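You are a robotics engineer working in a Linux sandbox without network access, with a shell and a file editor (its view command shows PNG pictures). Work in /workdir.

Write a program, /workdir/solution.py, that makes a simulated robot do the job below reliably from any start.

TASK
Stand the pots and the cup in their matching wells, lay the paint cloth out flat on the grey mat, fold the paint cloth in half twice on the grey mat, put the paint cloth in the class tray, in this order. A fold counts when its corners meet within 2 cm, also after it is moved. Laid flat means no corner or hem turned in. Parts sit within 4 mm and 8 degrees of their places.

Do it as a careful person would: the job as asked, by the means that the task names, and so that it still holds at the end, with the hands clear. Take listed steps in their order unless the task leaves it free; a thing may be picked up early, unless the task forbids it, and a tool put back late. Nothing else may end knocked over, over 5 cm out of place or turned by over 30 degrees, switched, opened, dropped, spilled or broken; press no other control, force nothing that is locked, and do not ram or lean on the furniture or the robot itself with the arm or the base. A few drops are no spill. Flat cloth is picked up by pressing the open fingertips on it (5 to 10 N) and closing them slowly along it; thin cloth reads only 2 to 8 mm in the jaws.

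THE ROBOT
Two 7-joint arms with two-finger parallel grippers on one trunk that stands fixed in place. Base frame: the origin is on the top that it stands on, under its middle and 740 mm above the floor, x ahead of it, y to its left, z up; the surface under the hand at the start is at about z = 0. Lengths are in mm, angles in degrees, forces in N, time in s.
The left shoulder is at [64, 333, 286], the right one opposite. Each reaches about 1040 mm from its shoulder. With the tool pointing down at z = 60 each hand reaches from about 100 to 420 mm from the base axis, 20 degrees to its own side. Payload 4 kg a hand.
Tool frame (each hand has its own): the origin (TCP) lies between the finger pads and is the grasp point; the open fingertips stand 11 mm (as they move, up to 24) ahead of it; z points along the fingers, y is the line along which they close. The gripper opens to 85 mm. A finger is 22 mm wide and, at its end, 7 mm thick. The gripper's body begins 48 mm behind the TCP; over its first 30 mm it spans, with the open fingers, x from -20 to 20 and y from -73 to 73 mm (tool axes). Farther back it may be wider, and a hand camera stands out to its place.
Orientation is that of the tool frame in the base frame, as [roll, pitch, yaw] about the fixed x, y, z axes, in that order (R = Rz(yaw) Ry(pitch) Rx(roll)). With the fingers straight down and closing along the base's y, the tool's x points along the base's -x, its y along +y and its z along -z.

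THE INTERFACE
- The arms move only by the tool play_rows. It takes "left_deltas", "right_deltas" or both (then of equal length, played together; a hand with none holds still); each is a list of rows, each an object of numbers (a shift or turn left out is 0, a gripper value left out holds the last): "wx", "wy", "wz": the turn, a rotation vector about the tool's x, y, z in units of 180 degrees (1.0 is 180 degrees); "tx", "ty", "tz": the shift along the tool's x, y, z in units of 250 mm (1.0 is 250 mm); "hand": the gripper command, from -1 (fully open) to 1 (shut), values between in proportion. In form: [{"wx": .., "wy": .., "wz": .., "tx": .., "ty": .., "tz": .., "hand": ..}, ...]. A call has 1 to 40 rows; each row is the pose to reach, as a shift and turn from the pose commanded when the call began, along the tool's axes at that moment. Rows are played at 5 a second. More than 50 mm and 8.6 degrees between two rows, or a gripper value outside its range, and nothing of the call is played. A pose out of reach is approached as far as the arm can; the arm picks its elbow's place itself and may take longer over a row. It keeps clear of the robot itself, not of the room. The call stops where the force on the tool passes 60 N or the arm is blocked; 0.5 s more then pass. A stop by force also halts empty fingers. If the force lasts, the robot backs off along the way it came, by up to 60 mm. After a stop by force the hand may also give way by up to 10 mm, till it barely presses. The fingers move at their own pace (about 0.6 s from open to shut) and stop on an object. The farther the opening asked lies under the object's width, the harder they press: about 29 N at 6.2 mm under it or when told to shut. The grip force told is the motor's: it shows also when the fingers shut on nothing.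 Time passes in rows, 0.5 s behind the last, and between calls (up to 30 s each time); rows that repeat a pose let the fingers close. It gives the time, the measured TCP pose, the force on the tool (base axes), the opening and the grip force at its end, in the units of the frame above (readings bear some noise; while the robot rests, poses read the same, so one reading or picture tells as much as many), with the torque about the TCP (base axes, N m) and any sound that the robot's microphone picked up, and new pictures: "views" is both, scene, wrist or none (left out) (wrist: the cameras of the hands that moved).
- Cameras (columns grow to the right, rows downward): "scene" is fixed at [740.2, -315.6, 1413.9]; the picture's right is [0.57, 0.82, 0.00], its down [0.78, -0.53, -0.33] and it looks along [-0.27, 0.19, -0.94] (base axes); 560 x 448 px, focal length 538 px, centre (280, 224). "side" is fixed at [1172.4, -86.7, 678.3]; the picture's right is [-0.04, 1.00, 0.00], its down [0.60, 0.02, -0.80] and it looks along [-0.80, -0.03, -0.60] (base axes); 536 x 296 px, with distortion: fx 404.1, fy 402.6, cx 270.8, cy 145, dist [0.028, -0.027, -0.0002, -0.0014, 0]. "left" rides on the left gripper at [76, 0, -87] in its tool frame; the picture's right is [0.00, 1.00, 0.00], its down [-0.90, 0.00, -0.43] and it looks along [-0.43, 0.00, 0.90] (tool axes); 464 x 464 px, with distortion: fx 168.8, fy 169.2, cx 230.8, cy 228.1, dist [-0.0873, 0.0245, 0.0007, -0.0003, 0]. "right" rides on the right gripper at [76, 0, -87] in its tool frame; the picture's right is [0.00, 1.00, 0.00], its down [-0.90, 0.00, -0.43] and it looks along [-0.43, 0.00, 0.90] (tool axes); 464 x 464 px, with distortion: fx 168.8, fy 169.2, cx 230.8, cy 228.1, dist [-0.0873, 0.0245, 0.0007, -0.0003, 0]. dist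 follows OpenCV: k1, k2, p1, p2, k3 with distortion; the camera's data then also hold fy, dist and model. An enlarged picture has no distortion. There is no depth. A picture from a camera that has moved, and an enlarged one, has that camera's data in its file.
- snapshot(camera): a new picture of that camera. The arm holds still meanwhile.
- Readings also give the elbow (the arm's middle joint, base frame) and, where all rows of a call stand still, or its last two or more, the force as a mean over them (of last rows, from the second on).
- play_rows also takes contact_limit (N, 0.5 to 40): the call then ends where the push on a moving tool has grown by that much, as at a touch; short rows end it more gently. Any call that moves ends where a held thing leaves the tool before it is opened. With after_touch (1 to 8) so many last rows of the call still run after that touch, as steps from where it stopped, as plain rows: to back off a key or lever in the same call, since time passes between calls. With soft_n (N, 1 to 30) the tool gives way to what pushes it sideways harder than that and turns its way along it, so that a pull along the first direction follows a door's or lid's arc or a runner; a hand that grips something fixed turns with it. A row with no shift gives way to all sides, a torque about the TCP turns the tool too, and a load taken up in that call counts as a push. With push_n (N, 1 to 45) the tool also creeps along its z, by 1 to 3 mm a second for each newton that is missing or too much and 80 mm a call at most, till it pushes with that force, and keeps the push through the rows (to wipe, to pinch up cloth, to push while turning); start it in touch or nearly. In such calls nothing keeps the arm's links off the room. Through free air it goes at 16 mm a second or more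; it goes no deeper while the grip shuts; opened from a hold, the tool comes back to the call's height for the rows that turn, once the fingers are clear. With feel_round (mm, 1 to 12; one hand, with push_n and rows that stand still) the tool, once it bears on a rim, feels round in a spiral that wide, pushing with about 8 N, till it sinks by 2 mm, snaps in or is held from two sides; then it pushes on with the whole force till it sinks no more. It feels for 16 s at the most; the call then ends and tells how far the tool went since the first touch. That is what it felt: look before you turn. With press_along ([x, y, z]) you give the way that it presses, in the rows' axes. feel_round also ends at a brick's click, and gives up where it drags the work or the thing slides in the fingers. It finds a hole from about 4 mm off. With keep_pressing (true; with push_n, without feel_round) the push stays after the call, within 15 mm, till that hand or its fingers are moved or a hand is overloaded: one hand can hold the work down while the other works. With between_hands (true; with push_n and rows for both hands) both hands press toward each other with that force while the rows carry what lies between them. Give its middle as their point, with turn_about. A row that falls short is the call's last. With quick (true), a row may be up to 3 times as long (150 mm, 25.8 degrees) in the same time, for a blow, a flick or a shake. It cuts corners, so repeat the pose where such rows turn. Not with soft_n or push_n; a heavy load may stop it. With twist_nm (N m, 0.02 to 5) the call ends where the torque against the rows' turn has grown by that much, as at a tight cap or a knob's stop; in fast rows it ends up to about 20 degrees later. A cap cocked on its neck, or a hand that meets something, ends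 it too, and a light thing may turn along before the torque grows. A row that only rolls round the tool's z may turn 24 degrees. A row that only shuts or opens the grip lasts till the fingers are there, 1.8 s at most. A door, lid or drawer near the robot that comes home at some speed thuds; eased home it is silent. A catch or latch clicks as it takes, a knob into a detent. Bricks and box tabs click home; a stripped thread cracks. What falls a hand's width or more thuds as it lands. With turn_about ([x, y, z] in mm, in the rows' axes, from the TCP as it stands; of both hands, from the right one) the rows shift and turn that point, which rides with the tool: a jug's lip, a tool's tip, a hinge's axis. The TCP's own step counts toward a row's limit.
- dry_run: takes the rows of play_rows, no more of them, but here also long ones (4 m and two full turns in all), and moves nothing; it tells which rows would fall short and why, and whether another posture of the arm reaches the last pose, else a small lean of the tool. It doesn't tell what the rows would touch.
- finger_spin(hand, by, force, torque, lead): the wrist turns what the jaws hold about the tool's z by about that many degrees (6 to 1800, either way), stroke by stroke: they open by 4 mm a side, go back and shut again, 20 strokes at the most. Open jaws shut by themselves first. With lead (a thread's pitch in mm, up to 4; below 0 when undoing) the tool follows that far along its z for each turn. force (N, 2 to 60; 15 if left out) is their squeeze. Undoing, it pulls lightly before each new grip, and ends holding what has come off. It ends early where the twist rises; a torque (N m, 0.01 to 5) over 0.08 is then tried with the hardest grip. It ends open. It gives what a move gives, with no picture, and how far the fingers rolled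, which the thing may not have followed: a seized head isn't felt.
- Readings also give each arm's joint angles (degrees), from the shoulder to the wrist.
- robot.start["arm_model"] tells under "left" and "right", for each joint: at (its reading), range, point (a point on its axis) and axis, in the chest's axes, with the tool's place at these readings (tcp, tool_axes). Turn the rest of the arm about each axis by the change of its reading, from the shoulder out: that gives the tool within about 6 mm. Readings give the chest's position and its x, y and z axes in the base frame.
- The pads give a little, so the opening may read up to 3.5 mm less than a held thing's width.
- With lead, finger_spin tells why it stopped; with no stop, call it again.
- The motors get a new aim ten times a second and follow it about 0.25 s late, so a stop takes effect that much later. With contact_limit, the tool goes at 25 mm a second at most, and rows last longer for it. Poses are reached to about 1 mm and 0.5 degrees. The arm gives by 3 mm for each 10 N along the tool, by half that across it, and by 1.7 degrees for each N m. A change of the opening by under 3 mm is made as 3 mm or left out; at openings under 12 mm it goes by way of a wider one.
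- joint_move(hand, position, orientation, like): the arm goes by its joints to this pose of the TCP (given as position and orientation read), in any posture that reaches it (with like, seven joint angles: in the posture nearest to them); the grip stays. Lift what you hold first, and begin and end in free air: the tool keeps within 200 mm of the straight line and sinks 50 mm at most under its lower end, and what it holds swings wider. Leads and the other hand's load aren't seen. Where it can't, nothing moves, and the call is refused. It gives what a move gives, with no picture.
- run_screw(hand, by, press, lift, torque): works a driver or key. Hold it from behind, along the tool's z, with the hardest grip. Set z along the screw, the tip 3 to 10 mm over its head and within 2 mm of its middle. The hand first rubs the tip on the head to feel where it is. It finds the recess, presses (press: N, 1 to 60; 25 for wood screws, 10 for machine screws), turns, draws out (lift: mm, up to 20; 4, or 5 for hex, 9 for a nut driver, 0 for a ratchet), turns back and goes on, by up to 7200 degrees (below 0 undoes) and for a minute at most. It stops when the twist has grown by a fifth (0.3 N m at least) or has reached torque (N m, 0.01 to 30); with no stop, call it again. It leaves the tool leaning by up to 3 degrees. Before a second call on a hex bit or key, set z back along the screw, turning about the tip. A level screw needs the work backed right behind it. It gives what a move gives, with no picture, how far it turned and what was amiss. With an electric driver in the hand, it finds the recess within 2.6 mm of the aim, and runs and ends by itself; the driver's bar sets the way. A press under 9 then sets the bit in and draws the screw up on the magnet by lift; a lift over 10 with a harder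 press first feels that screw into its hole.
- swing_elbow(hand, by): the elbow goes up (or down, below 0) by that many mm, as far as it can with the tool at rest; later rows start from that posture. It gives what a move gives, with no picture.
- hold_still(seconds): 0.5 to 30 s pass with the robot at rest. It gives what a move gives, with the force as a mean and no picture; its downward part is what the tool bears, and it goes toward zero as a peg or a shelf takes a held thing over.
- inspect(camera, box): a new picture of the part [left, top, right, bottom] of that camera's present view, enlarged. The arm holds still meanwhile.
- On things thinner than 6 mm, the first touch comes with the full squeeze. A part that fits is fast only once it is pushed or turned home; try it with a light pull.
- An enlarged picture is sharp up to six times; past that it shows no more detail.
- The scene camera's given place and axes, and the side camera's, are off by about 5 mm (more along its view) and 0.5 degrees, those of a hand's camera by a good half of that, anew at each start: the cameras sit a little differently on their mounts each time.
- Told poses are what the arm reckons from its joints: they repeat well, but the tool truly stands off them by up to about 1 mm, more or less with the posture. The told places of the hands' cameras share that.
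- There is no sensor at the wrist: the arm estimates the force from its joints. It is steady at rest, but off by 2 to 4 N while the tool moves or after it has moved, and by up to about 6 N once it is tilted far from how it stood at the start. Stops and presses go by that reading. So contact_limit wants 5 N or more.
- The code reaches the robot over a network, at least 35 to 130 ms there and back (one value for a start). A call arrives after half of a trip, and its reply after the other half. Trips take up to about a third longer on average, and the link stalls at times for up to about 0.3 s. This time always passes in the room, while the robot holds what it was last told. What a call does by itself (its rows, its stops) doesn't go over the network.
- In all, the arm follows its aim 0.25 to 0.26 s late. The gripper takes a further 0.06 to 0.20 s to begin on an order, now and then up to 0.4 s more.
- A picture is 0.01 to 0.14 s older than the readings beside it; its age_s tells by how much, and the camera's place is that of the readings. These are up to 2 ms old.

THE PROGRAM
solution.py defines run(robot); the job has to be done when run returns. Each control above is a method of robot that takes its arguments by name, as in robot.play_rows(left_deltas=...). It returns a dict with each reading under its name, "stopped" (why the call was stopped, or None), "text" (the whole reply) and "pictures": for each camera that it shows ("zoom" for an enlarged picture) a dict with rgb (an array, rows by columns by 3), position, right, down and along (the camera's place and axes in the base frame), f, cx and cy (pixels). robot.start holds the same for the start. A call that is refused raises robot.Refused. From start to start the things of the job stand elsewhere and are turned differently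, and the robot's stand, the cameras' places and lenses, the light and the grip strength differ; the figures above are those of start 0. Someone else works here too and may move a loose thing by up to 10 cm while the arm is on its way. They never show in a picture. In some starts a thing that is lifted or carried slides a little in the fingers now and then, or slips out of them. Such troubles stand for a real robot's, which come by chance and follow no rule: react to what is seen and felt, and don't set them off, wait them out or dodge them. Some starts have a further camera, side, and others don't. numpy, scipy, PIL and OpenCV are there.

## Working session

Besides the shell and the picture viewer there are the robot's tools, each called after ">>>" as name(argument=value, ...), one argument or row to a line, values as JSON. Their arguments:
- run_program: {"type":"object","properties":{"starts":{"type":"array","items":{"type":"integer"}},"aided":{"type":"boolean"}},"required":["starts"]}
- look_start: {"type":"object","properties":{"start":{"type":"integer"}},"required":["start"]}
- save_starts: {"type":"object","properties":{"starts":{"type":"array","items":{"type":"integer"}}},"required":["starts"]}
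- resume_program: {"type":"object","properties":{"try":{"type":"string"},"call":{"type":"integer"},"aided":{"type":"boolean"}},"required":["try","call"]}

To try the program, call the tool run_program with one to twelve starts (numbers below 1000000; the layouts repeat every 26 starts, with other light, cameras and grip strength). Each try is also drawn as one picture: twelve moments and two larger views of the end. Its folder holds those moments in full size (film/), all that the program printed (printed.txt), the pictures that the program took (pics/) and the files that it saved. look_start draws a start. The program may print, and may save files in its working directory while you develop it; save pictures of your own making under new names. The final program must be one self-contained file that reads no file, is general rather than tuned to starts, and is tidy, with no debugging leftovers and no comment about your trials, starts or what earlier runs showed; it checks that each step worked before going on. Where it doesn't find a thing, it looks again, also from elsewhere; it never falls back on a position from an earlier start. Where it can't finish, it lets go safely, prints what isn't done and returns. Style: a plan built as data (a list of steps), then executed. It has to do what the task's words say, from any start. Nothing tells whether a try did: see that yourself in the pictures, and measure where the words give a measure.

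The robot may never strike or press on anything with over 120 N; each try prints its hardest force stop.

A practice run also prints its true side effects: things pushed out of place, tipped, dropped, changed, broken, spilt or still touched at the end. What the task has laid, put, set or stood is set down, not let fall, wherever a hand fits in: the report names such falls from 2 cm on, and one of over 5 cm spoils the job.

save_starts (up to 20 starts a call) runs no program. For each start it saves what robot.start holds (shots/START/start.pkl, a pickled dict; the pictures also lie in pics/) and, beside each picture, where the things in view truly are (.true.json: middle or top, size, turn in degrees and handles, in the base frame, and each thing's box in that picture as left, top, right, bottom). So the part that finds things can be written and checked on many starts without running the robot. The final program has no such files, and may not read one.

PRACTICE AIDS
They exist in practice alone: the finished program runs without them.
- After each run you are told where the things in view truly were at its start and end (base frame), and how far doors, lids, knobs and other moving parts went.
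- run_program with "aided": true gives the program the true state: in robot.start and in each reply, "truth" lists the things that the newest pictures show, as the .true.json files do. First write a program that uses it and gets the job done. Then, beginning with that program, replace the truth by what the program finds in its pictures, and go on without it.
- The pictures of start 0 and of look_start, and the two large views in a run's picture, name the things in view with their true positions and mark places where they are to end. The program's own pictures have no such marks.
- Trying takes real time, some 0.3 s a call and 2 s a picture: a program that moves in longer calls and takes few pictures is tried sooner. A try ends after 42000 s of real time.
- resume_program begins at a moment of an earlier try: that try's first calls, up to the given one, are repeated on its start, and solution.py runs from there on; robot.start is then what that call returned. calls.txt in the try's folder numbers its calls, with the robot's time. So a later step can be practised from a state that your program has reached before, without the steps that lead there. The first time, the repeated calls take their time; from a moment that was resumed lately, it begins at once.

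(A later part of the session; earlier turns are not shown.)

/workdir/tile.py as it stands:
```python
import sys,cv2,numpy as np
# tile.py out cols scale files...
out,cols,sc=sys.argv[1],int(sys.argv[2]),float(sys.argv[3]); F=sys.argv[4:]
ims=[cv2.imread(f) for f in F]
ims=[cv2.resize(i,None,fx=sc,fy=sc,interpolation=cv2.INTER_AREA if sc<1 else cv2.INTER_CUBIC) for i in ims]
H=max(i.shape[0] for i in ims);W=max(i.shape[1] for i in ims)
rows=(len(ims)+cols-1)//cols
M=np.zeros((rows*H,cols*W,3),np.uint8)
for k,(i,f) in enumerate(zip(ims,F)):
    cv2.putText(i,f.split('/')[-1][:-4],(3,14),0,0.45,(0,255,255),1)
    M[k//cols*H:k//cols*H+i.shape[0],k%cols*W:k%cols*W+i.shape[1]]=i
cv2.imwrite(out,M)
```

>>> run_program(
  starts=[0],
  aided=true,
)

```text
start 0: the program ran to its end; ended at 29 s after 8 calls; force stops 0; side effects: paint cloth is still touched; picture: runs/004_start0/film.png
truly, at the start (base frame, mm): white class paint pot middle [245.0, -245.0, 22.0], turned -40.0 degrees; yellow class paint pot middle [120.0, -74.0, 22.0], turned -73.0 degrees; red class paint pot middle [442.0, -197.0, 22.0], turned -99.0 degrees; blue class paint pot middle [374.0, -181.0, 22.0], turned -54.0 degrees; black class paint pot middle [283.0, -163.0, 22.0], turned -77.0 degrees; green rinsing cup middle [539.0, -170.0, 30.0], turned -109.0 degrees; paint cloth middle [259.0, -411.0, 21.0], its own corners [[284.0, -421.0, 1.0], [195.0, -478.0, 1.0], [350.0, -474.0, 1.0], [284.0, -260.0, 2.0]], 28% lying open; grey mat top [410.0, 120.0, 0.0], turned -90.0 degrees; class tray top [522.0, -362.0, 6.0], turned -90.0 degrees; class tray middle [495.0, -362.0, 10.0], turned -90.0 degrees
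truly, at the end (base frame, mm): white class paint pot middle [245.0, -245.0, 22.0], turned -40.0 degrees; yellow class paint pot middle [120.0, -74.0, 22.0], turned -73.0 degrees; red class paint pot middle [442.0, -197.0, 22.0], turned -99.0 degrees; blue class paint pot middle [374.0, -181.0, 22.0], turned -54.0 degrees; black class paint pot middle [283.0, -163.0, 22.0], turned -77.0 degrees; green rinsing cup middle [539.0, -170.0, 30.0], turned -109.0 degrees; paint cloth middle [388.0, -71.0, 333.0], its own corners [[446.0, -60.0, 115.0], [399.0, -136.0, 324.0], [412.0, -118.0, 471.0], [372.0, -33.0, 194.0]], 12% lying open; grey mat top [410.0, 120.0, 0.0], turned -90.0 degrees; class tray top [522.0, -362.0, 6.0], turned -90.0 degrees; folded teal t-shirt middle [531.0, 505.0, 31.0], turned -89.0 degrees; folded teal t-shirt middle [530.0, 497.0, 10.0], turned -91.0 degrees; teal t-shirt middle [274.0, 513.0, 31.0], its own corners (two of the hem, then the upper outer ends) [[197.0, 506.0, 1.0], [269.0, 516.0, 1.0], [325.0, 412.0, 1.0], [220.0, 588.0, 1.0]], the middle of its top edge [359.0, 489.0, 5.0], 20% lying open
[-0.4, 0.9, -1.0], 2.4, 28.4)
   cloth {'centre': [265.0, -415.0, 35.0], 'corners': [[349.0, -320.0, 13.0], [272.0, -270.0, 1.0], [189.0, -486.0, 4.0], [348.0, -494.0, 81.0]], 'top_z': 115.0, 'own_corners': [[285.0, -424.0, 2.0], [189.0, -486.0, 4.0], [336.0, -494.0, 71.0], [284.0, -260.0, 2.0]], 'lies_open': 0.27}
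188.75716876983643
 t 25.0 ('l', [419.4, 300.2, 350.0], [-0.6, -2.3, -0.5], 85.1, 0.0) ('r', [334.2, -462.8, 519.6], [-1.5, 0.1, -0.8], 2.4, 28.9)
   cloth {'centre': [316.0, -437.0, 334.0], 'corners': [[347.0, -491.0, 483.0], [369.0, -379.0, 131.0], [264.0, -417.0, 197.0], [286.0, -524.0, 335.0]], 'top_z': 517.0, 'own_corners': [[369.0, -391.0, 119.0], [329.0, -500.0, 322.0], [335.0, -490.0, 473.0], [264.0, -417.0, 197.0]], 'lies_open': 0.1}
229.6563172340393
 t 28.8 ('l', [419.5, 347.7, 331.3], [-0.7, -2.9, 5.1], 85.1, 0.0) ('r', [409.5, -91.6, 518.2], [-0.8, -0.4, 1.2], 2.4, 29.1)
   cloth {'centre': [391.0, -58.0, 333.0], 'corners': [[424.0, -119.0, 482.0], [459.0, -18.0, 130.0], [316.0, -23.0, 200.0], [354.0, -144.0, 333.0]], 'top_z': 515.0, 'own_corners': [[457.0, -29.0, 119.0], [388.0, -123.0, 319.0], [412.0, -117.0, 471.0], [380.0, -8.0, 197.0]], 'lies_open': 0.13}
273.82617473602295
t: 28.8
left_position: [419.5, 347.7, 331.3]
left_orientation: [-166.3, -75.8, -107.9]
left_ft_force: [-0.7, -2.9, 5.1]
left_torque: [0.59, -0.14, 0.58]
left_finger_gap: 85.1
left_gripper_force: 0.0
left_joint angles: [-47.4, 39.2, -11.7, 93.4, -45.2, 105.3, 144.3]
left_elbow: [235.0, 528.9, 613.0]
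right_position: [409.5, -91.6, 518.2]
right_orientation: [-179.7, 0.2, -89.8]
right_ft_force: [-0.8, -0.4, 1.2]
right_torque: [-0.11, -0.11, -0.04]
right_finger_gap: 2.4
right_gripper_force: 29.1
right_joint angles: [33.9, 19.8, -0.3, 42.4, 0.1, 117.3, -124.0]
right_elbow: [181.1, -254.9, 681.9]
right hand out of reach, approached as far as the arm can: row 16 (row 16: joint 6 at its end (1 is at the shoulder); short by 19.0 mm and 0.0 degrees)
left joints allow a turn about the tool's z of: [150.0, -330.0]
right joints allow a turn about the tool's z of: [50.0, -300.0]
chest position: [0.0, -0.0, 285.7]
chest axes: [[1.0, 0.0001, 0.0], [-0.0001, 1.0, 0.0], [0.0, 0.0, 1.0]]
   cloth {'centre': [389.0, -66.0, 333.0], 'corners': [[446.0, -70.0, 143.0], [452.0, -41.0, 127.0], [311.0, -40.0, 200.0], [360.0, -151.0, 335.0]], 'top_z': 515.0, 'own_corners': [[450.0, -53.0, 116.0], [396.0, -132.0, 322.0], [412.0, -118.0, 471.0], [376.0, -25.0, 194.0]], 'lies_open': 0.12}
```

```bash
cd /workdir; cut -c1-330 runs/004_start0/printed.txt | head -42 | grep -v '^left_\|^right_\|^chest'; cat runs/004_start0/calls.txt; ls runs/004_start0/pics/*.png | wc -l; cd runs/004_start0/pics; python3 /workdir/tile.py /workdir/v/a.png 3 1.0 001_right.png 002_right.png 003_right.png 005_left.png 005_right.png 006_side.png; ls *.png
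```

```text
 t 4.8 ('l', [419.3, 300.2, 350.0], [-0.8, -2.2, -0.4], 85.1, 0.1) ('r', [334.8, -464.7, 40.3], [0.2, 1.5, 1.0], 60.5, 0.0)
   cloth {'centre': [259.0, -411.0, 21.0], 'corners': [[348.0, -491.0, 1.0], [296.0, -269.0, 1.0], [236.0, -306.0, 1.0], [194.0, -483.0, 1.0]], 'top_z': 80.0, 'own_corners': [[284.0, -421.0, 1.0], [194.0, -483.0, 1.0], [350.0, -475.0, 1.0], [284.0, -260.0, 2.0]], 'lies_open': 0.28}
stopped: stopped in row 4 (right hand): the force on the tool changed by as much as was asked; the commanded pose now lies on the row's line, as far along as the tool got
 t 6.2 ('l', [419.4, 300.2, 350.0], [-0.8, -2.3, -0.4], 85.1, 0.1) ('r', [334.8, -464.6, 32.6], [0.5, 0.9, 0.6], 60.5, 0.2)
t: 6.2
right joints allow a turn about the tool's z of: [180.0, -310.0]
stopped in row 4 (right hand): the force on the tool changed by as much as was asked; the commanded pose now lies on the row's line, as far along as the tool got
 t 19.9 ('l', [419.3, 300.2, 350.0], [-0.7, -2.3, -0.4], 85.1, 0.0) ('r', [335.5, -464.5, 26.0], [-0.1, 1.6, 6.5], 5.9, 10.8)
   cloth {'centre': [262.0, -412.0, 18.0], 'corners': [[363.0, -486.0, 1.0], [296.0, -269.0, 1.0], [236.0, -306.0, 1.0], [189.0, -487.0, 4.0]], 'top_z': 67.0, 'own_corners': [[284.0, -421.0, 1.0], [189.0, -487.0, 4.0], [363.0, -486.0, 1.0], [284.0, -260.0, 2.0]], 'lies_open': 0.29}
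168.05256056785583
 t 21.5 ('l', [419.4, 300.2, 349.9], [-0.7, -2.4, -0.5], 85.1, 0.1) ('r', [335.2, -465.9, 117.8], [-0.4, 0.9, -1.0], 2.4, 28.4)
   cloth {'centre': [265.0, -415.0, 35.0], 'corners': [[349.0, -320.0, 13.0], [272.0, -270.0, 1.0], [189.0, -486.0, 4.0], [348.0, -494.0, 81.0]], 'top_z': 115.0, 'own_corners': [[285.0, -424.0, 2.0], [189.0, -486.0, 4.0], [336.0, -494.0, 71.0], [284.0, -260.0, 2.0]], 'lies_open': 0.27}
188.75716876983643
 t 25.0 ('l', [419.4, 300.2, 350.0], [-0.6, -2.3, -0.5], 85.1, 0.0) ('r', [334.2, -462.8, 519.6], [-1.5, 0.1, -0.8], 2.4, 28.9)
   cloth {'centre': [316.0, -437.0, 334.0], 'corners': [[347.0, -491.0, 483.0], [369.0, -379.0, 131.0], [264.0, -417.0, 197.0], [286.0, -524.0, 335.0]], 'top_z': 517.0, 'own_corners': [[369.0, -391.0, 119.0], [329.0, -500.0, 322.0], [335.0, -490.0, 473.0], [264.0, -417.0, 197.0]], 'lies_open': 0.1}
229.6563172340393
 t 28.8 ('l', [419.5, 347.7, 331.3], [-0.7, -2.9, 5.1], 85.1, 0.0) ('r', [409.5, -91.6, 518.2], [-0.8, -0.4, 1.2], 2.4, 29.1)
   cloth {'centre': [391.0, -58.0, 333.0], 'corners': [[424.0, -119.0, 482.0], [459.0, -18.0, 130.0], [316.0, -23.0, 200.0], [354.0, -144.0, 333.0]], 'top_z': 515.0, 'own_corners': [[457.0, -29.0, 119.0], [388.0, -123.0, 319.0], [412.0, -117.0, 471.0], [380.0, -8.0, 197.0]], 'lies_open': 0.13}
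273.82617473602295
t: 28.8
1 3.5 s play_rows
2 4.8 s play_rows
3 6.2 s play_rows
4 19.9 s play_rows
5 21.5 s play_rows
6 25.0 s play_rows
7 28.8 s play_rows
8 29.0 s snapshot
14
000_left.png
000_right.png
000_scene.png
000_side.png
002_right.png
005_right.png
007_right.png
007_scene.png
008_right.png
008_scene.png
009_left.png
009_right.png
009_scene.png
010_side.png[ WARN:0@0.010] global loadsave.cpp:275 findDecoder imread_('001_right.png'): can't open/read file: check file path/integrity
[ WARN:0@0.019] global loadsave.cpp:275 findDecoder imread_('003_right.png'): can't open/read file: check file path/integrity
[ WARN:0@0.019] global loadsave.cpp:275 findDecoder imread_('005_left.png'): can't open/read file: check file path/integrity
[ WARN:0@0.027] global loadsave.cpp:275 findDecoder imread_('006_side.png'): can't open/read file: check file path/integrity
Traceback (most recent call last):
  File "/workdir/tile.py", line 5, in <module>
    ims=[cv2.resize(i,None,fx=sc,fy=sc,interpolation=cv2.INTER_AREA if sc<1 else cv2.INTER_CUBIC) for i in ims]
         ~~~~~~~~~~^^^^^^^^^^^^^^^^^^^^^^^^^^^^^^^^^^^^^^^^^^^^^^^^^^^^^^^^^^^^^^^^^^^^^^^^^^^^^^
cv2.error: OpenCV(4.12.0) /io/opencv/modules/imgproc/src/resize.cpp:4208: error: (-215:Assertion failed) !ssize.empty() in function 'resize'
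```

View /workdir/v/a.png

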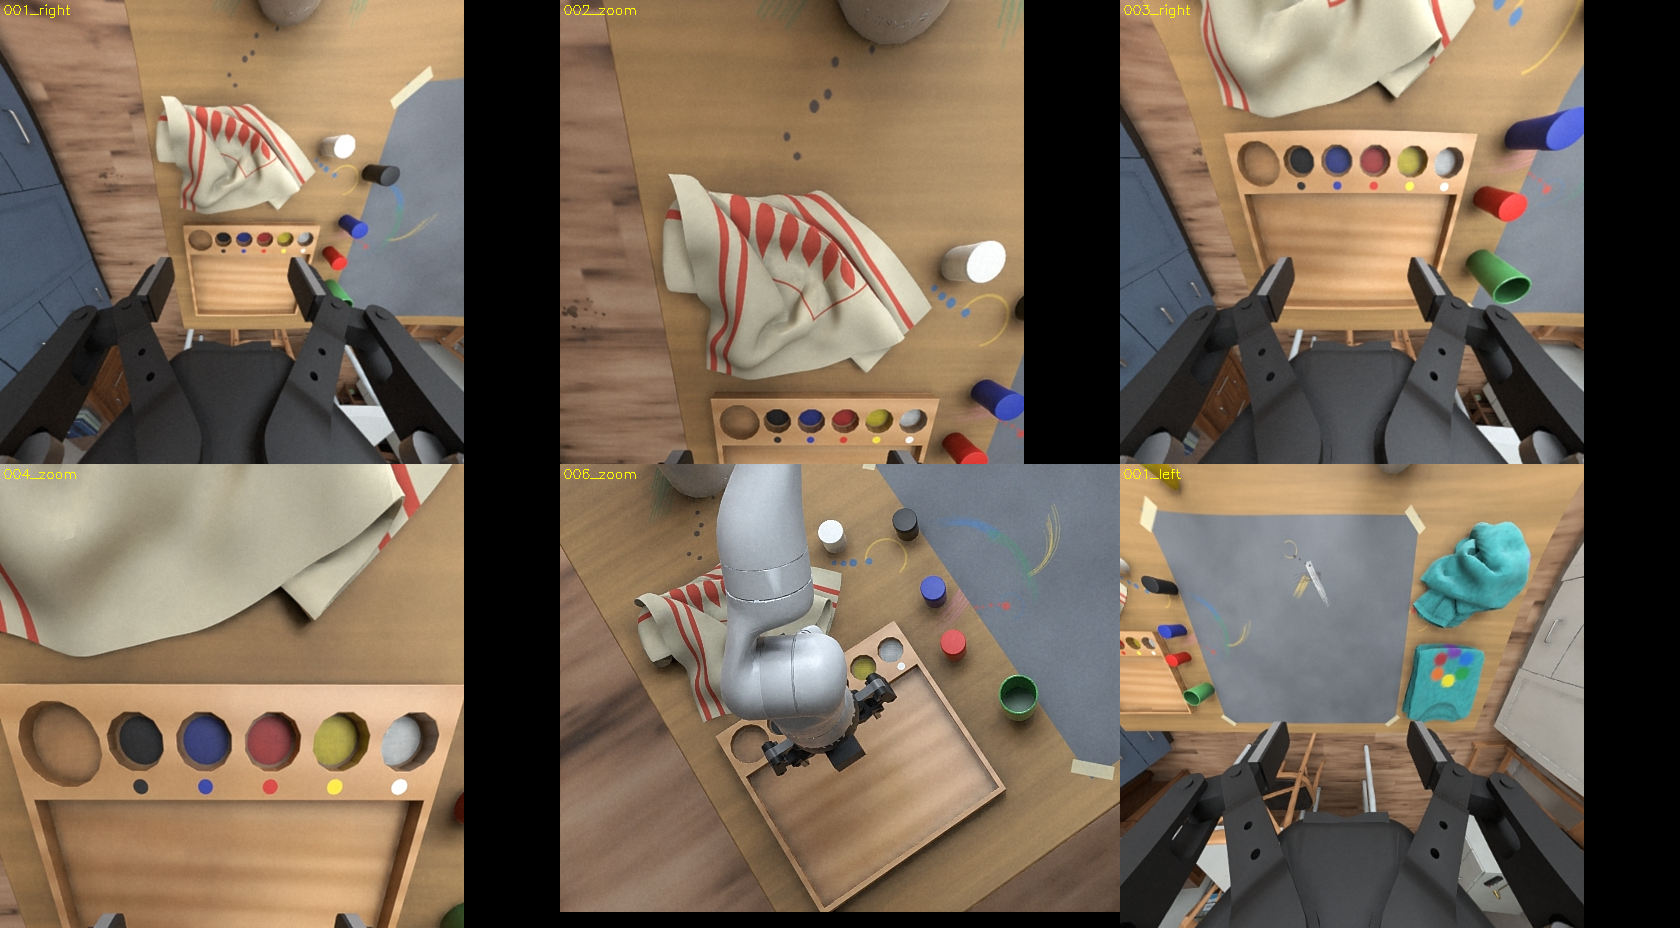

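```bash
cd /workdir/runs/004_start0/pics; python3 /workdir/tile.py /workdir/v/a.png 3 1.0 002_right.png 005_right.png 007_right.png 009_left.png 009_right.png 010_side.png
```

```text
(no output)
```

View /workdir/v/a.png

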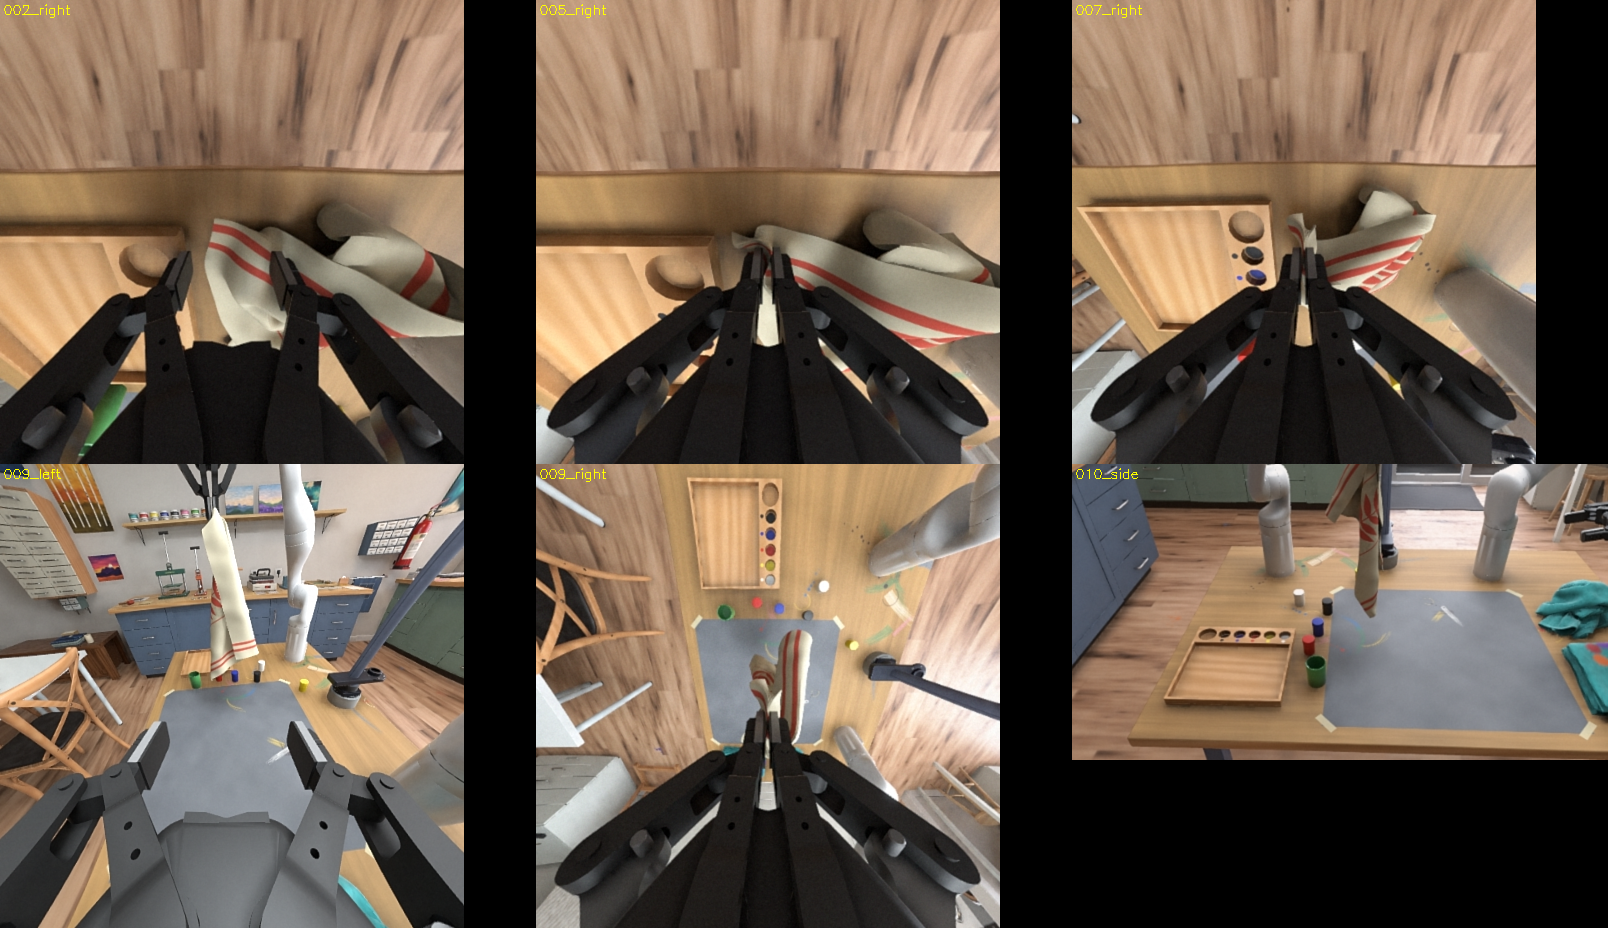

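```bash
cd /workdir
cat > src/a_motion.py <<'E'
import itertools
import math

import cv2
import numpy as np
from scipy import ndimage, optimize
from scipy.spatial.transform import Rotation

HANDS = ("left", "right")
SHOULDER = {"left": np.array([60.0, 330.0, 286.0]), "right": np.array([60.0, -330.0, 286.0])}
UPPER_ARM, FOREARM, WRIST_TO_TCP = 421.0, 314.0, 309.5
FINGERS_DOWN = np.diag([-1.0, 1.0, -1.0])
FULL_GAP = 85.0
ROWS_PER_S = 5


def norm(v):
    return float(np.linalg.norm(v))


def unit(v):
    v = np.asarray(v, float)
    return v / max(norm(v), 1e-9)


def heading(v):
    return math.degrees(math.atan2(v[1], v[0]))


def along(degrees):
    return np.array([math.cos(math.radians(degrees)), math.sin(math.radians(degrees))])


def wrap(degrees):
    return (degrees + 180.0) % 360.0 - 180.0


def at(xy, z):
    return np.array([xy[0], xy[1], z], float)


def tip_ahead(gap):
    """How far the fingertips stand ahead of the TCP at this opening."""
    return 24.3 - 57.2 * (1 - math.sqrt(1 - (gap / 114.3 - 0.09) ** 2))


class Pose:
    """A tool pose: the fingers point down, turned by yaw, then leant over.

    At yaw 0 the jaws close along y and the camera is on the -x side. Yaw is not wrapped, so
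    that it also tells how the wrist is wound. lean is a level vector in degrees that points
    to where the wrist leans."""

    def __init__(self, p, yaw, lean=(0.0, 0.0)):
        self.p, self.yaw, self.lean = np.array(p, float), float(yaw), np.array(lean, float)

    @property
    def axes(self):
        tilt = Rotation.from_rotvec([-self.lean[1], self.lean[0], 0.0], degrees=True)
        return (tilt * Rotation.from_euler("z", self.yaw, degrees=True)).as_matrix() @ FINGERS_DOWN

    def but(self, p=None, z=None, yaw=None, lean=None):
        p = self.p if p is None else p
        return Pose(p if z is None else at(p, z), self.yaw if yaw is None else yaw,
                    self.lean if lean is None else lean)

    def shifted(self, by):
        return self.but(p=self.p + by)

    def toward(self, other, share):
        return Pose(self.p + (other.p - self.p) * share, self.yaw + (other.yaw - self.yaw) * share,
                    self.lean + (other.lean - self.lean) * share)


def azimuth(hand, pose):
    return heading(pose.p - WRIST_TO_TCP * pose.axes[:, 2] - SHOULDER[hand])


def wound(hand, pose):
    """The same pose, with the winding of the yaw that the wrist's range allows."""
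    base = azimuth(hand, pose)
    return pose.but(yaw=base + (pose.yaw - base) % 360.0)


def posture(hand, pose):
    """Joint angles with the elbow up, and the degrees to spare at the tightest joint."""
    axes = pose.axes
    tool = axes[:, 2]
    reach = pose.p - WRIST_TO_TCP * tool - SHOULDER[hand]
    span = norm(reach)
    cosine = (span ** 2 - UPPER_ARM ** 2 - FOREARM ** 2) / (2 * UPPER_ARM * FOREARM)
    if abs(cosine) >= 1:
        return None, -abs(span - 490.0) / 5
    elbow = math.acos(cosine)
    shoulder = math.acos(reach[2] / span) - math.atan2(FOREARM * math.sin(elbow), UPPER_ARM + FOREARM * cosine)
    out = unit(at(reach, 0))
    side = np.cross([0, 0, 1], out)
    fore = out * math.sin(shoulder + elbow) + at((0, 0), math.cos(shoulder + elbow))
    hinge = unit(np.cross(fore, tool))
    twist = math.degrees(math.atan2(np.cross(side, hinge) @ fore, side @ hinge))
    bend = math.degrees(math.acos(np.clip(fore @ tool, -1, 1)))
    roll = math.degrees(math.atan2(np.cross(hinge, -axes[:, 1]) @ tool, -hinge @ axes[:, 1]))
    expected = heading(out) + 180.0 - pose.yaw
    roll = expected + wrap(roll - expected)
    sign = 1 if hand == "left" else -1
    joints = [-sign * heading(out), math.degrees(shoulder), 0.0, math.degrees(elbow), sign * twist, bend, sign * roll]
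    spare = min(145 - joints[3], joints[3] - 12, 117 - bend, bend, 175 - abs(roll), 175 - abs(twist))
    return joints, spare


class Rig:
    """Moves the two arms through poses in the base frame."""

    def __init__(self, robot):
        self.robot = robot
        self.now = robot.start
        self.aim = {}

    def call(self, name, **arguments):
        reply = getattr(self.robot, name)(**arguments)
        if "left_position" in reply:
            self.now = reply
        return reply

    def pose(self, hand):
        axes = Rotation.from_euler("xyz", self.now[hand + "_orientation"], degrees=True).as_matrix()
        up = -axes[:, 2]
        pose = Pose(self.now[hand + "_position"], 0.0, unit(up[:2]) * math.degrees(math.acos(min(up[2], 1.0))))
        yaw = heading((pose.axes @ FINGERS_DOWN).T @ -axes[:, 0])
        roll = self.now[hand + "_joint angles"][6] * (1 if hand == "left" else -1)
        expected = azimuth(hand, pose.but(yaw=yaw)) + 180.0 - roll
        return pose.but(yaw=expected + wrap(yaw - expected))

    def gap(self, hand):
        return self.now[hand + "_finger_gap"]

    def origin(self, hand):
        """The commanded pose: the reading, unless the hand was left pressing on something."""
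        return self.aim.get(hand) or self.pose(hand)

    def rows(self, hand, track):
        start = self.origin(hand)
        back = start.axes.T
        rows = []
        for pose, gap in track:
            shift = back @ (pose.p - start.p) / 250.0
            turn = Rotation.from_matrix(back @ pose.axes).as_rotvec() / math.pi
            row = dict(zip(("tx", "ty", "tz", "wx", "wy", "wz"), map(float, [*shift, *turn])))
            if gap is not None:
                row["hand"] = float(np.clip(1 - 2 * gap / FULL_GAP, -1, 1))
            rows.append(row)
        return rows

    def play(self, tracks, pressing=False, **options):
        """Plays a (pose, gap) for each row; returns why it was stopped, or None."""
        for first in range(0, len(next(iter(tracks.values()))), 40):
            parts = {hand: track[first:first + 40] for hand, track in tracks.items()}
            reply = self.call("play_rows", **{h + "_deltas": self.rows(h, t) for h, t in parts.items()}, **options)
            for hand, part in parts.items():
                self.aim[hand] = part[-1][0] if pressing and not reply["stopped"] else None
            if reply["stopped"]:
                return reply["stopped"]
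        return None

    def tracks(self, ways, speed, gap=None, turn_rate=40.0):
        """Rows through each hand's list of poses, with the hands in step."""
        here = {hand: self.origin(hand) for hand in ways}
        tracks = {hand: [] for hand in ways}
        for stage in zip(*ways.values()):
            goal = dict(zip(ways, stage))
            seconds = max(max(norm(goal[h].p - here[h].p) / speed,
                              math.hypot(goal[h].yaw - here[h].yaw, norm(goal[h].lean - here[h].lean)) / turn_rate)
                          for h in ways)
            count = max(1, math.ceil(seconds * ROWS_PER_S))
            for hand in ways:
                tracks[hand] += [(here[hand].toward(goal[hand], (k + 1) / count), gap) for k in range(count)]
            here = goal
        return tracks

    def move(self, ways, speed=220.0, gap=None, rest=0, **options):
        ways = {hand: way if isinstance(way, list) else [way] for hand, way in ways.items()}
        tracks = self.tracks(ways, speed, gap)
        return self.play({hand: track + track[-1:] * rest for hand, track in tracks.items()}, **options)

    def jump(self, hand, pose, like=None):
        """Goes by the joints to a pose, with the elbow up."""
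        self.call("joint_move", hand=hand, position=[float(v) for v in pose.p],
                  orientation=[float(v) for v in Rotation.from_matrix(pose.axes).as_euler("xyz", degrees=True)],
                  like=[float(v) for v in (like or posture(hand, pose)[0])])
        self.aim[hand] = None

E
cat > src/x_dev.py <<'E'
import time
T0 = time.time()
def thing(r, name):
    return [t for t in (r.get('truth') or []) if t['name'] == name]
def show(g, tag='', hands=HANDS):
    L = g.now
    print(f"[{tag}] t={L['t']} real={time.time()-T0:.0f}", *[f"{h[0]}:{L[h+'_position']} F{L[h+'_ft_force']} g{L[h+'_finger_gap']} q{[round(v) for v in L[h+'_joint angles']]}" for h in hands])
    for l in L['text'].split('\n'):
        if 'reach' in l or 'stopped' in l or 'sound' in l or 'heard' in l or 'left the' in l: print('     !', l[:200])
def truth(g, r=None, quiet=False):
    t = thing(r or g.now, 'paint cloth')
    if not t:
        t = thing(g.call('snapshot', camera='scene'), 'paint cloth')
    if t:
        t = t[0]
        if not quiet: print('     cloth', {k: v for k, v in t.items() if k not in ('name', 'box', 'corners')})
        return np.array(t['own_corners']), np.array(t['centre'])
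def best_yaw(hand, p, yaws, lean=(0,0)):
    c = [wound(hand, Pose(p, y, lean)) for y in yaws]
    return max(c, key=lambda q: min(posture(hand, q)[1], 25) - 0.02*abs(q.yaw-180))
def pinch(g, poses, gap=40, z0=0.0, depth=1.5):
    def zz(gp): return z0 + tip_ahead(gp) - depth
    g.move({h: p.but(z=zz(gap)+12) for h, p in poses.items()}, gap=gap, speed=150)
    g.move({h: p.but(z=zz(gap)) for h, p in poses.items()}, speed=30, pressing=True); show(g, 'pressed', poses)
    gaps = list(np.linspace(gap, 13, 6)[1:]) + [0, 0, 0]
    g.play({h: [(p.but(z=zz(gp)+0.1*(k%2)), gp) for k, gp in enumerate(gaps)] for h, p in poses.items()}, pressing=True, views='wrist'); show(g, 'shut', poses)
E
cat > src/e3.py <<'E'
def run(robot):
    g = Rig(robot)
    C, m = truth(g); mat = np.array(thing(robot.start,'grey mat')[0]['top'])
    d = unit((m-C[3])[:2]); p = C[3][:2] + 25*d
    R = best_yaw('right', at(p,200), [heading(d), heading(d)+180])
    g.jump('right', R); show(g,'r')
    g.jump('left', Pose([380,420,300],270)); show(g,'l')
    pinch(g, {'right':R}, gap=30)
    a = np.array([300, mat[1]-260]); e = np.array([520, mat[1]+60])
    Y = wound('right', Pose(at(e,60), R.yaw+ wrap(heading(a-e)-heading(d))))
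    print(R.yaw, Y.yaw)
    g.move({'right':[R.but(z=450), Y.but(p=at(a,450))]}); show(g,'up',['right'])
    g.move({'right':[Y.but(p=at(a,380)), Y.but(p=at(a+(e-a)*0.7,100)), Y.but(p=at(e,35))]}, speed=150); show(g,'laid',['right'])
    g.move({'right':[Y.but(p=at(e,36))]}, gap=50)
    g.move({'right':[Y.but(p=at(e,150)), Y.but(p=[380,mat[1]-330,250])], 'left':[g.pose('left'), Pose([400,mat[1]-20,300],270)]}, gap=85, views='both'); show(g,'look'); truth(g)
E
cat src/a_motion.py src/x_dev.py src/e3.py > solution.py
```

```text
(no output)
```

>>> run_program(
  starts=[2,7,10,22],
  aided=true,
)

```text
start 2: the program ran to its end; ended at 35 s after 9 calls; force stops 0; side effects: none; picture: runs/005_start2/film.png
truly, at the start (base frame, mm): white class paint pot middle [363.0, -70.0, 22.0], turned -87.0 degrees; yellow class paint pot middle [197.0, -161.0, 22.0], turned -43.0 degrees; red class paint pot middle [608.0, -68.0, 22.0], turned -25.0 degrees; blue class paint pot middle [234.0, -65.0, 22.0], turned -83.0 degrees; black class paint pot middle [296.0, -84.0, 22.0], turned -132.0 degrees; green rinsing cup middle [521.0, -66.0, 30.0], turned -178.0 degrees; paint cloth middle [229.0, -322.0, 22.0], its own corners [[240.0, -328.0, 1.0], [128.0, -376.0, 2.0], [305.0, -412.0, 1.0], [307.0, -189.0, 1.0]], 29% lying open; grey mat top [410.0, 220.0, 0.0], turned -90.0 degrees; class tray top [522.0, -262.0, 6.0], turned -90.0 degrees; class tray middle [495.0, -262.0, 10.0], turned -90.0 degrees
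truly, at the end (base frame, mm): white class paint pot middle [363.0, -70.0, 22.0], turned -87.0 degrees; yellow class paint pot middle [197.0, -161.0, 22.0], turned -43.0 degrees; red class paint pot middle [608.0, -68.0, 22.0], turned -25.0 degrees; blue class paint pot middle [244.0, -49.0, 22.0], turned -119.0 degrees; black class paint pot middle [295.0, -87.0, 22.0], turned -122.0 degrees; green rinsing cup middle [521.0, -66.0, 30.0], turned -178.0 degrees; paint cloth middle [368.0, 83.0, 16.0], its own corners [[413.0, 132.0, 3.0], [217.0, -69.0, 40.0], [305.0, -8.0, 5.0], [505.0, 272.0, 3.0]], 49% lying open; grey mat top [410.0, 220.0, 0.0], turned -90.0 degrees; class tray top [522.0, -262.0, 6.0], turned -90.0 degrees; folded teal t-shirt middle [530.0, 597.0, 10.0], turned -91.0 degrees; teal t-shirt middle [275.0, 613.0, 31.0], its own corners (two of the hem, then the upper outer ends) [[197.0, 606.0, 1.0], [269.0, 616.0, 1.0], [325.0, 512.0, 1.0], [221.0, 688.0, 1.0]], the middle of its top edge [359.0, 589.0, 5.0], 20% lying open; folded teal t-shirt middle [531.0, 605.0, 31.0], turned -89.0 degrees
     cloth {'centre': [229.0, -322.0, 22.0], 'top_z': 73.0, 'own_corners': [[240.0, -328.0, 1.0], [128.0, -376.0, 2.0], [305.0, -412.0, 1.0], [307.0, -189.0, 1.0]], 'lies_open': 0.29}
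[r] t=5.9 real=18 l:[535.5, 91.1, 267.0] F[0.0, -0.1, -0.2] g85.2 q[11, 35, -29, 69, 17, 80, 141] r:[294.4, -211.0, 199.8] F[-1.5, -0.1, 1.4] g85.2 q[36, 2, 10, 127, 0, 51, 33]
[l] t=17.5 real=48 l:[380.0, 419.9, 300.0] F[0.2, -2.8, -1.0] g85.2 q[-11, 4, 5, 104, 0, 72, -74] r:[294.6, -210.9, 200.1] F[-1.5, -0.1, 1.3] g85.2 q[36, 2, 10, 126, 0, 51, 33]
[pressed] t=20.4 real=65 r:[295.4, -210.8, 25.3] F[-1.0, 1.4, 8.0] g30.4 q[28, 31, 2, 140, -8, 9, 42]
[shut] t=23.4 real=92 r:[296.4, -210.8, 25.8] F[-0.1, -0.2, 8.1] g1.2 q[28, 31, 2, 140, -8, 8, 42]
239.60981942972714 235.4914770123316
[up] t=26.7 real=125 r:[300.8, -40.1, 450.2] F[-1.5, -0.6, -0.4] g0.8 q[48, 10, -3, 69, 1, 101, 5]
[laid] t=31.9 real=176 r:[502.6, 255.7, 55.3] F[-1.4, 0.3, 0.2] g1.2 q[53, 83, 0, 2, 0, 94, 2]
     ! right hand out of reach, approached as far as the arm can: row 21 (row 21: joint 4 at its end (1 is at the shoulder); short by 10.0 mm and 0.0 degrees)
[look] t=34.6 real=194 l:[380.1, 419.9, 300.0] F[0.3, -2.6, -1.2] g85.2 q[-11, 4, 5, 103, 0, 72, -74] r:[504.4, 257.8, 64.4] F[-2.0, -0.9, -1.2] g85.2 q[53, 82, 1, 2, 0, 94, 2]
     ! right hand out of reach, approached as far as the arm can: row 1 (row 1: joint 4 at its end (1 is at the shoulder); short by 23.0 mm and 1.0 degrees)
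     cloth {'centre': [368.0, 83.0, 16.0], 'top_z': 54.0, 'own_corners': [[413.0, 132.0, 3.0], [217.0, -69.0, 40.0], [305.0, -8.0, 5.0], [505.0, 272.0, 3.0]], 'lies_open': 0.49}

start 7: the program ran to its end; ended at 46 s after 9 calls; force stops 0; side effects: none; picture: runs/005_start7/film.png
truly, at the start (base frame, mm): white class paint pot middle [185.0, -190.0, 22.0], turned -121.0 degrees; yellow class paint pot middle [117.0, -45.0, 22.0], turned -12.0 degrees; red class paint pot middle [605.0, -163.0, 22.0], turned -13.0 degrees; blue class paint pot middle [-2.0, -114.0, 22.0], turned 59.0 degrees; black class paint pot middle [246.0, -204.0, 22.0], turned -113.0 degrees; green rinsing cup middle [500.0, -189.0, 30.0], turned -98.0 degrees; paint cloth middle [263.0, -396.0, 22.0], its own corners [[289.0, -406.0, 1.0], [178.0, -483.0, 3.0], [347.0, -448.0, 1.0], [275.0, -240.0, 1.0]], 30% lying open; grey mat top [410.0, 120.0, 0.0], turned -90.0 degrees; class tray top [522.0, -362.0, 6.0], turned -90.0 degrees; class tray middle [495.0, -362.0, 10.0], turned -90.0 degrees
truly, at the end (base frame, mm): white class paint pot middle [185.0, -190.0, 22.0], turned -121.0 degrees; yellow class paint pot middle [117.0, -45.0, 22.0], turned -12.0 degrees; red class paint pot middle [605.0, -163.0, 22.0], turned -13.0 degrees; blue class paint pot middle [-2.0, -114.0, 22.0], turned 59.0 degrees; black class paint pot middle [246.0, -204.0, 22.0], turned -113.0 degrees; green rinsing cup middle [500.0, -189.0, 30.0], turned -98.0 degrees; paint cloth middle [263.0, -396.0, 22.0], its own corners [[289.0, -406.0, 1.0], [178.0, -483.0, 3.0], [347.0, -448.0, 1.0], [275.0, -240.0, 1.0]], 30% lying open; grey mat top [410.0, 120.0, 0.0],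 turned -90.0 degrees; class tray top [522.0, -362.0, 6.0], turned -90.0 degrees; class tray middle [495.0, -362.0, 10.0], turned -90.0 degrees
     cloth {'centre': [263.0, -396.0, 22.0], 'top_z': 78.0, 'own_corners': [[289.0, -406.0, 1.0], [178.0, -483.0, 3.0], [347.0, -448.0, 1.0], [275.0, -240.0, 1.0]], 'lies_open': 0.3}
[r] t=11.5 real=35 l:[456.5, -55.0, 360.9] F[0.0, 1.0, -0.3] g85.2 q[31, 38, -33, 47, 20, 99, 125] r:[273.5, -264.8, 199.8] F[-0.2, 2.0, -0.3] g85.2 q[19, -3, 2, 132, 0, 51, 69]
[l] t=22.2 real=63 l:[380.2, 419.6, 300.0] F[0.9, -2.8, -0.1] g85.2 q[-11, 4, 6, 103, 0, 72, -74] r:[273.6, -264.8, 199.8] F[-0.2, 2.0, -0.3] g85.2 q[19, -3, 2, 132, 0, 51, 69]
[pressed] t=29.0 real=88 r:[275.3, -264.5, 33.0] F[-1.1, -0.4, 0.0] g29.7 q[-31, 70, -86, 145, 81, 71, -26]
     ! right hand out of reach, approached as far as the arm can: row 3 (row 3: joint 4 at its end (1 is at the shoulder); short by 7.0 mm and 0.0 degrees)
[shut] t=31.5 real=102 r:[275.3, -264.6, 33.8] F[-2.0, -0.2, -0.7] g0.0 q[-31, 69, -86, 145, 81, 71, -26]
265.6012946450045 235.49147701233164
[up] t=35.3 real=116 r:[304.4, -136.5, 460.7] F[-0.5, 1.2, -0.4] g0.0 q[-30, 12, -86, 76, 12, 104, 3]
[laid] t=41.1 real=133 r:[519.8, 180.9, 36.5] F[-0.7, 1.2, -1.5] g0.0 q[36, 74, -46, 40, 44, 78, -8]
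[look] t=46.3 real=149 l:[399.7, 101.2, 301.0] F[0.1, -0.8, -2.3] g85.2 q[19, 16, -20, 90, 6, 75, -129] r:[380.6, -210.0, 250.1] F[-0.4, 1.9, -0.3] g85.2 q[-34, 24, -74, 107, 25, 69, 8]
     cloth {'centre': [263.0, -396.0, 22.0], 'top_z': 79.0, 'own_corners': [[289.0, -406.0, 1.0], [178.0, -483.0, 3.0], [347.0, -448.0, 1.0], [275.0, -240.0, 1.0]], 'lies_open': 0.3}

start 10: the program ran to its end; ended at 43 s after 9 calls; force stops 0; side effects: none; picture: runs/005_start10/film.png
truly, at the start (base frame, mm): white class paint pot middle [305.0, -75.0, 22.0], turned -164.0 degrees; yellow class paint pot middle [88.0, -228.0, 22.0], turned 54.0 degrees; red class paint pot middle [368.0, -106.0, 22.0], turned -90.0 degrees; blue class paint pot middle [160.0, -71.0, 22.0], turned -90.0 degrees; black class paint pot middle [67.0, -90.0, 22.0], turned 82.0 degrees; green rinsing cup middle [496.0, -70.0, 30.0], turned -102.0 degrees; paint cloth middle [210.0, -327.0, 22.0], its own corners [[234.0, -326.0, 1.0], [135.0, -421.0, 1.0], [302.0, -382.0, 1.0], [250.0, -173.0, 2.0]], 30% lying open; grey mat top [360.0, 220.0, 0.0], turned -90.0 degrees; class tray top [472.0, -262.0, 6.0], turned -90.0 degrees; class tray middle [445.0, -262.0, 10.0], turned -90.0 degrees
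truly, at the end (base frame, mm): white class paint pot middle [305.0, -75.0, 22.0], turned -164.0 degrees; yellow class paint pot middle [88.0, -228.0, 22.0], turned 54.0 degrees; red class paint pot middle [368.0, -106.0, 22.0], turned -90.0 degrees; blue class paint pot middle [160.0, -71.0, 22.0], turned -90.0 degrees; black class paint pot middle [67.0, -90.0, 22.0], turned 82.0 degrees; green rinsing cup middle [496.0, -70.0, 30.0], turned -102.0 degrees; paint cloth middle [210.0, -327.0, 22.0], its own corners [[234.0, -326.0, 1.0], [135.0, -421.0, 1.0], [302.0, -382.0, 1.0], [250.0, -173.0, 2.0]], 30% lying open; grey mat top [360.0, 220.0, 0.0], turned -90.0 degrees; class tray top [472.0, -262.0, 6.0], turned -90.0 degrees; folded teal t-shirt middle [481.0, 605.0, 31.0], turned -89.0 degrees; folded teal t-shirt middle [480.0, 597.0, 10.0], turned -91.0 degrees; teal t-shirt middle [224.0, 613.0, 31.0], its own corners (two of the hem, then the upper outer ends) [[147.0, 606.0, 1.0], [219.0, 616.0, 1.0], [275.0, 512.0, 1.0], [170.0, 688.0, 1.0]], the middle of its top edge [309.0, 589.0, 5.0], 20% lying open
     cloth {'centre': [210.0, -327.0, 22.0], 'top_z': 72.0, 'own_corners': [[234.0, -326.0, 1.0], [135.0, -421.0, 1.0], [302.0, -382.0, 1.0], [250.0, -173.0, 2.0]], 'lies_open': 0.3}
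[r] t=9.8 real=34 l:[543.7, 2.1, 286.9] F[0.0, 0.1, 0.2] g85.2 q[28, 41, -14, 52, 9, 88, 141] r:[243.9, -197.0, 200.5] F[-2.1, 0.0, -2.4] g85.2 q[30, -2, -5, 131, 0, 52, 40]
[l] t=21.3 real=67 l:[379.7, 420.3, 300.0] F[0.6, 1.3, 1.1] g85.2 q[-14, 4, 2, 103, 0, 72, -74] r:[244.0, -197.0, 200.5] F[-2.0, 0.0, -2.4] g85.2 q[30, -2, -5, 131, 0, 52, 40]
[pressed] t=29.1 real=91 r:[245.5, -196.3, 33.7] F[0.0, 1.2, -1.4] g29.6 q[-96, -69, -86, 145, -75, 75, 135]
     ! right hand out of reach, approached as far as the arm can: row 1 (row 1: joint 4 at its end (1 is at the shoulder); short by 7.0 mm and 0.0 degrees)
[shut] t=31.6 real=100 r:[245.4, -196.3, 34.6] F[-0.1, 1.9, -1.9] g0.0 q[-96, -69, -86, 145, -74, 75, 135]
255.43972438064316 235.49147701233161
[up] t=35.0 real=114 r:[300.9, -38.4, 461.3] F[-1.3, -1.4, -1.6] g0.0 q[-84, -35, -76, 65, -38, 118, 46]
[laid] t=40.2 real=131 r:[502.9, 255.1, 54.4] F[-1.3, -0.4, -2.6] g0.0 q[-128, -83, -112, 1, -69, 96, 5]
     ! right hand out of reach, approached as far as the arm can: row 21 (row 21: joint 4 at its end (1 is at the shoulder); short by 10.0 mm and 0.0 degrees)
[look] t=43.2 real=143 l:[379.8, 420.1, 300.1] F[0.7, 1.6, 1.7] g85.2 q[-14, 4, 2, 103, 0, 72, -74] r:[503.7, 257.5, 63.1] F[-0.5, 0.7, -1.2] g85.2 q[-128, -82, -113, 2, -67, 96, 5]
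     ! right hand out of reach, approached as far as the arm can: row 1 (row 1: joint 4 at its end (1 is at the shoulder); short by 24.0 mm and 1.0 degrees)
     cloth {'centre': [210.0, -327.0, 22.0], 'top_z': 72.0, 'own_corners': [[234.0, -326.0, 1.0], [135.0, -421.0, 1.0], [302.0, -382.0, 1.0], [250.0, -173.0, 2.0]], 'lies_open': 0.3}

start 22: the program ran to its end; ended at 46 s after 9 calls; force stops 0; side effects: none; picture: runs/005_start22/film.png
truly, at the start (base frame, mm): white class paint pot middle [277.0, -277.0, 22.0], turned -157.0 degrees; yellow class paint pot middle [139.0, -286.0, 22.0], turned 29.0 degrees; red class paint pot middle [361.0, -266.0, 22.0], turned -36.0 degrees; blue class paint pot middle [-9.0, -161.0, 22.0], turned -63.0 degrees; black class paint pot middle [589.0, -275.0, 22.0], turned -3.0 degrees; green rinsing cup middle [479.0, -290.0, 30.0], turned -130.0 degrees; paint cloth middle [208.0, -515.0, 21.0], its own corners [[230.0, -519.0, 1.0], [141.0, -590.0, 1.0], [275.0, -579.0, 1.0], [237.0, -365.0, 1.0]], 28% lying open; grey mat top [360.0, 20.0, 0.0], turned -90.0 degrees; class tray top [472.0, -462.0, 6.0], turned -90.0 degrees; class tray middle [445.0, -462.0, 10.0], turned -90.0 degrees
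truly, at the end (base frame, mm): white class paint pot middle [277.0, -277.0, 22.0], turned -157.0 degrees; yellow class paint pot middle [139.0, -286.0, 22.0], turned 29.0 degrees; red class paint pot middle [361.0, -266.0, 22.0], turned -36.0 degrees; blue class paint pot middle [-9.0, -161.0, 22.0], turned -63.0 degrees; black class paint pot middle [589.0, -275.0, 22.0], turned -3.0 degrees; green rinsing cup middle [479.0, -290.0, 30.0], turned -130.0 degrees; paint cloth middle [208.0, -515.0, 21.0], its own corners [[230.0, -519.0, 1.0], [141.0, -590.0, 1.0], [275.0, -579.0, 1.0], [237.0, -365.0, 1.0]], 28% lying open; grey mat top [360.0, 20.0, 0.0], turned -90.0 degrees; class tray top [472.0, -462.0, 6.0], turned -90.0 degrees; class tray middle [445.0, -462.0, 10.0], turned -90.0 degrees
     cloth {'centre': [208.0, -515.0, 21.0], 'top_z': 72.0, 'own_corners': [[230.0, -519.0, 1.0], [141.0, -590.0, 1.0], [275.0, -579.0, 1.0], [237.0, -365.0, 1.0]], 'lies_open': 0.28}
[r] t=13.1 real=43 l:[458.7, -33.0, 361.1] F[-0.1, -0.3, 0.1] g85.3 q[51, 33, 18, 53, -10, 96, 144] r:[232.3, -389.5, 200.2] F[-0.8, 0.1, 0.0] g85.3 q[-18, -9, 1, 137, 0, 52, 98]
[l] t=24.8 real=78 l:[379.6, 420.0, 300.1] F[0.0, -0.7, 0.5] g85.3 q[-12, 4, 4, 103, 0, 72, -73] r:[232.2, -389.5, 200.2] F[-0.7, 0.2, 0.0] g85.3 q[-18, -9, 1, 137, 0, 52, 98]
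[pressed] t=27.9 real=88 r:[233.1, -389.3, 125.0] F[0.0, 1.0, 0.5] g29.6 q[-82, 13, -71, 145, 23, 33, 71]
     ! right hand out of reach, approached as far as the arm can: row 2 (row 2: joint 4 at its end (1 is at the shoulder); short by 4.0 mm and 0.0 degrees)
[shut] t=30.4 real=96 r:[232.8, -389.4, 125.4] F[0.1, -1.2, -0.4] g0.0 q[-83, 13, -71, 145, 22, 33, 72]
259.05781459099063 235.4914770123316
[up] t=34.4 real=110 r:[233.3, -390.2, 526.9] F[-0.2, 0.6, -1.0] g0.0 q[-146, 16, -146, 76, 10, 118, 83]
     ! right hand out of reach, approached as far as the arm can: row 10 (row 10: joint 6 at its end (1 is at the shoulder); short by 26.0 mm and 0.0 degrees)
[laid] t=40.3 real=126 r:[520.2, 80.8, 35.4] F[-0.9, -0.6, 0.1] g0.0 q[-128, -59, -152, 65, -27, 61, 32]
[look] t=45.6 real=143 l:[400.9, 0.6, 300.2] F[0.5, 0.8, -0.1] g85.3 q[30, 25, -22, 78, 9, 79, -142] r:[381.7, -310.0, 248.3] F[-0.1, 0.4, 0.1] g85.3 q[-142, -9, -136, 111, -7, 63, 64]
     cloth {'centre': [208.0, -515.0, 21.0], 'top_z': 72.0, 'own_corners': [[230.0, -519.0, 1.0], [141.0, -590.0, 1.0], [275.0, -579.0, 1.0], [237.0, -365.0, 1.0]], 'lies_open': 0.28}
```

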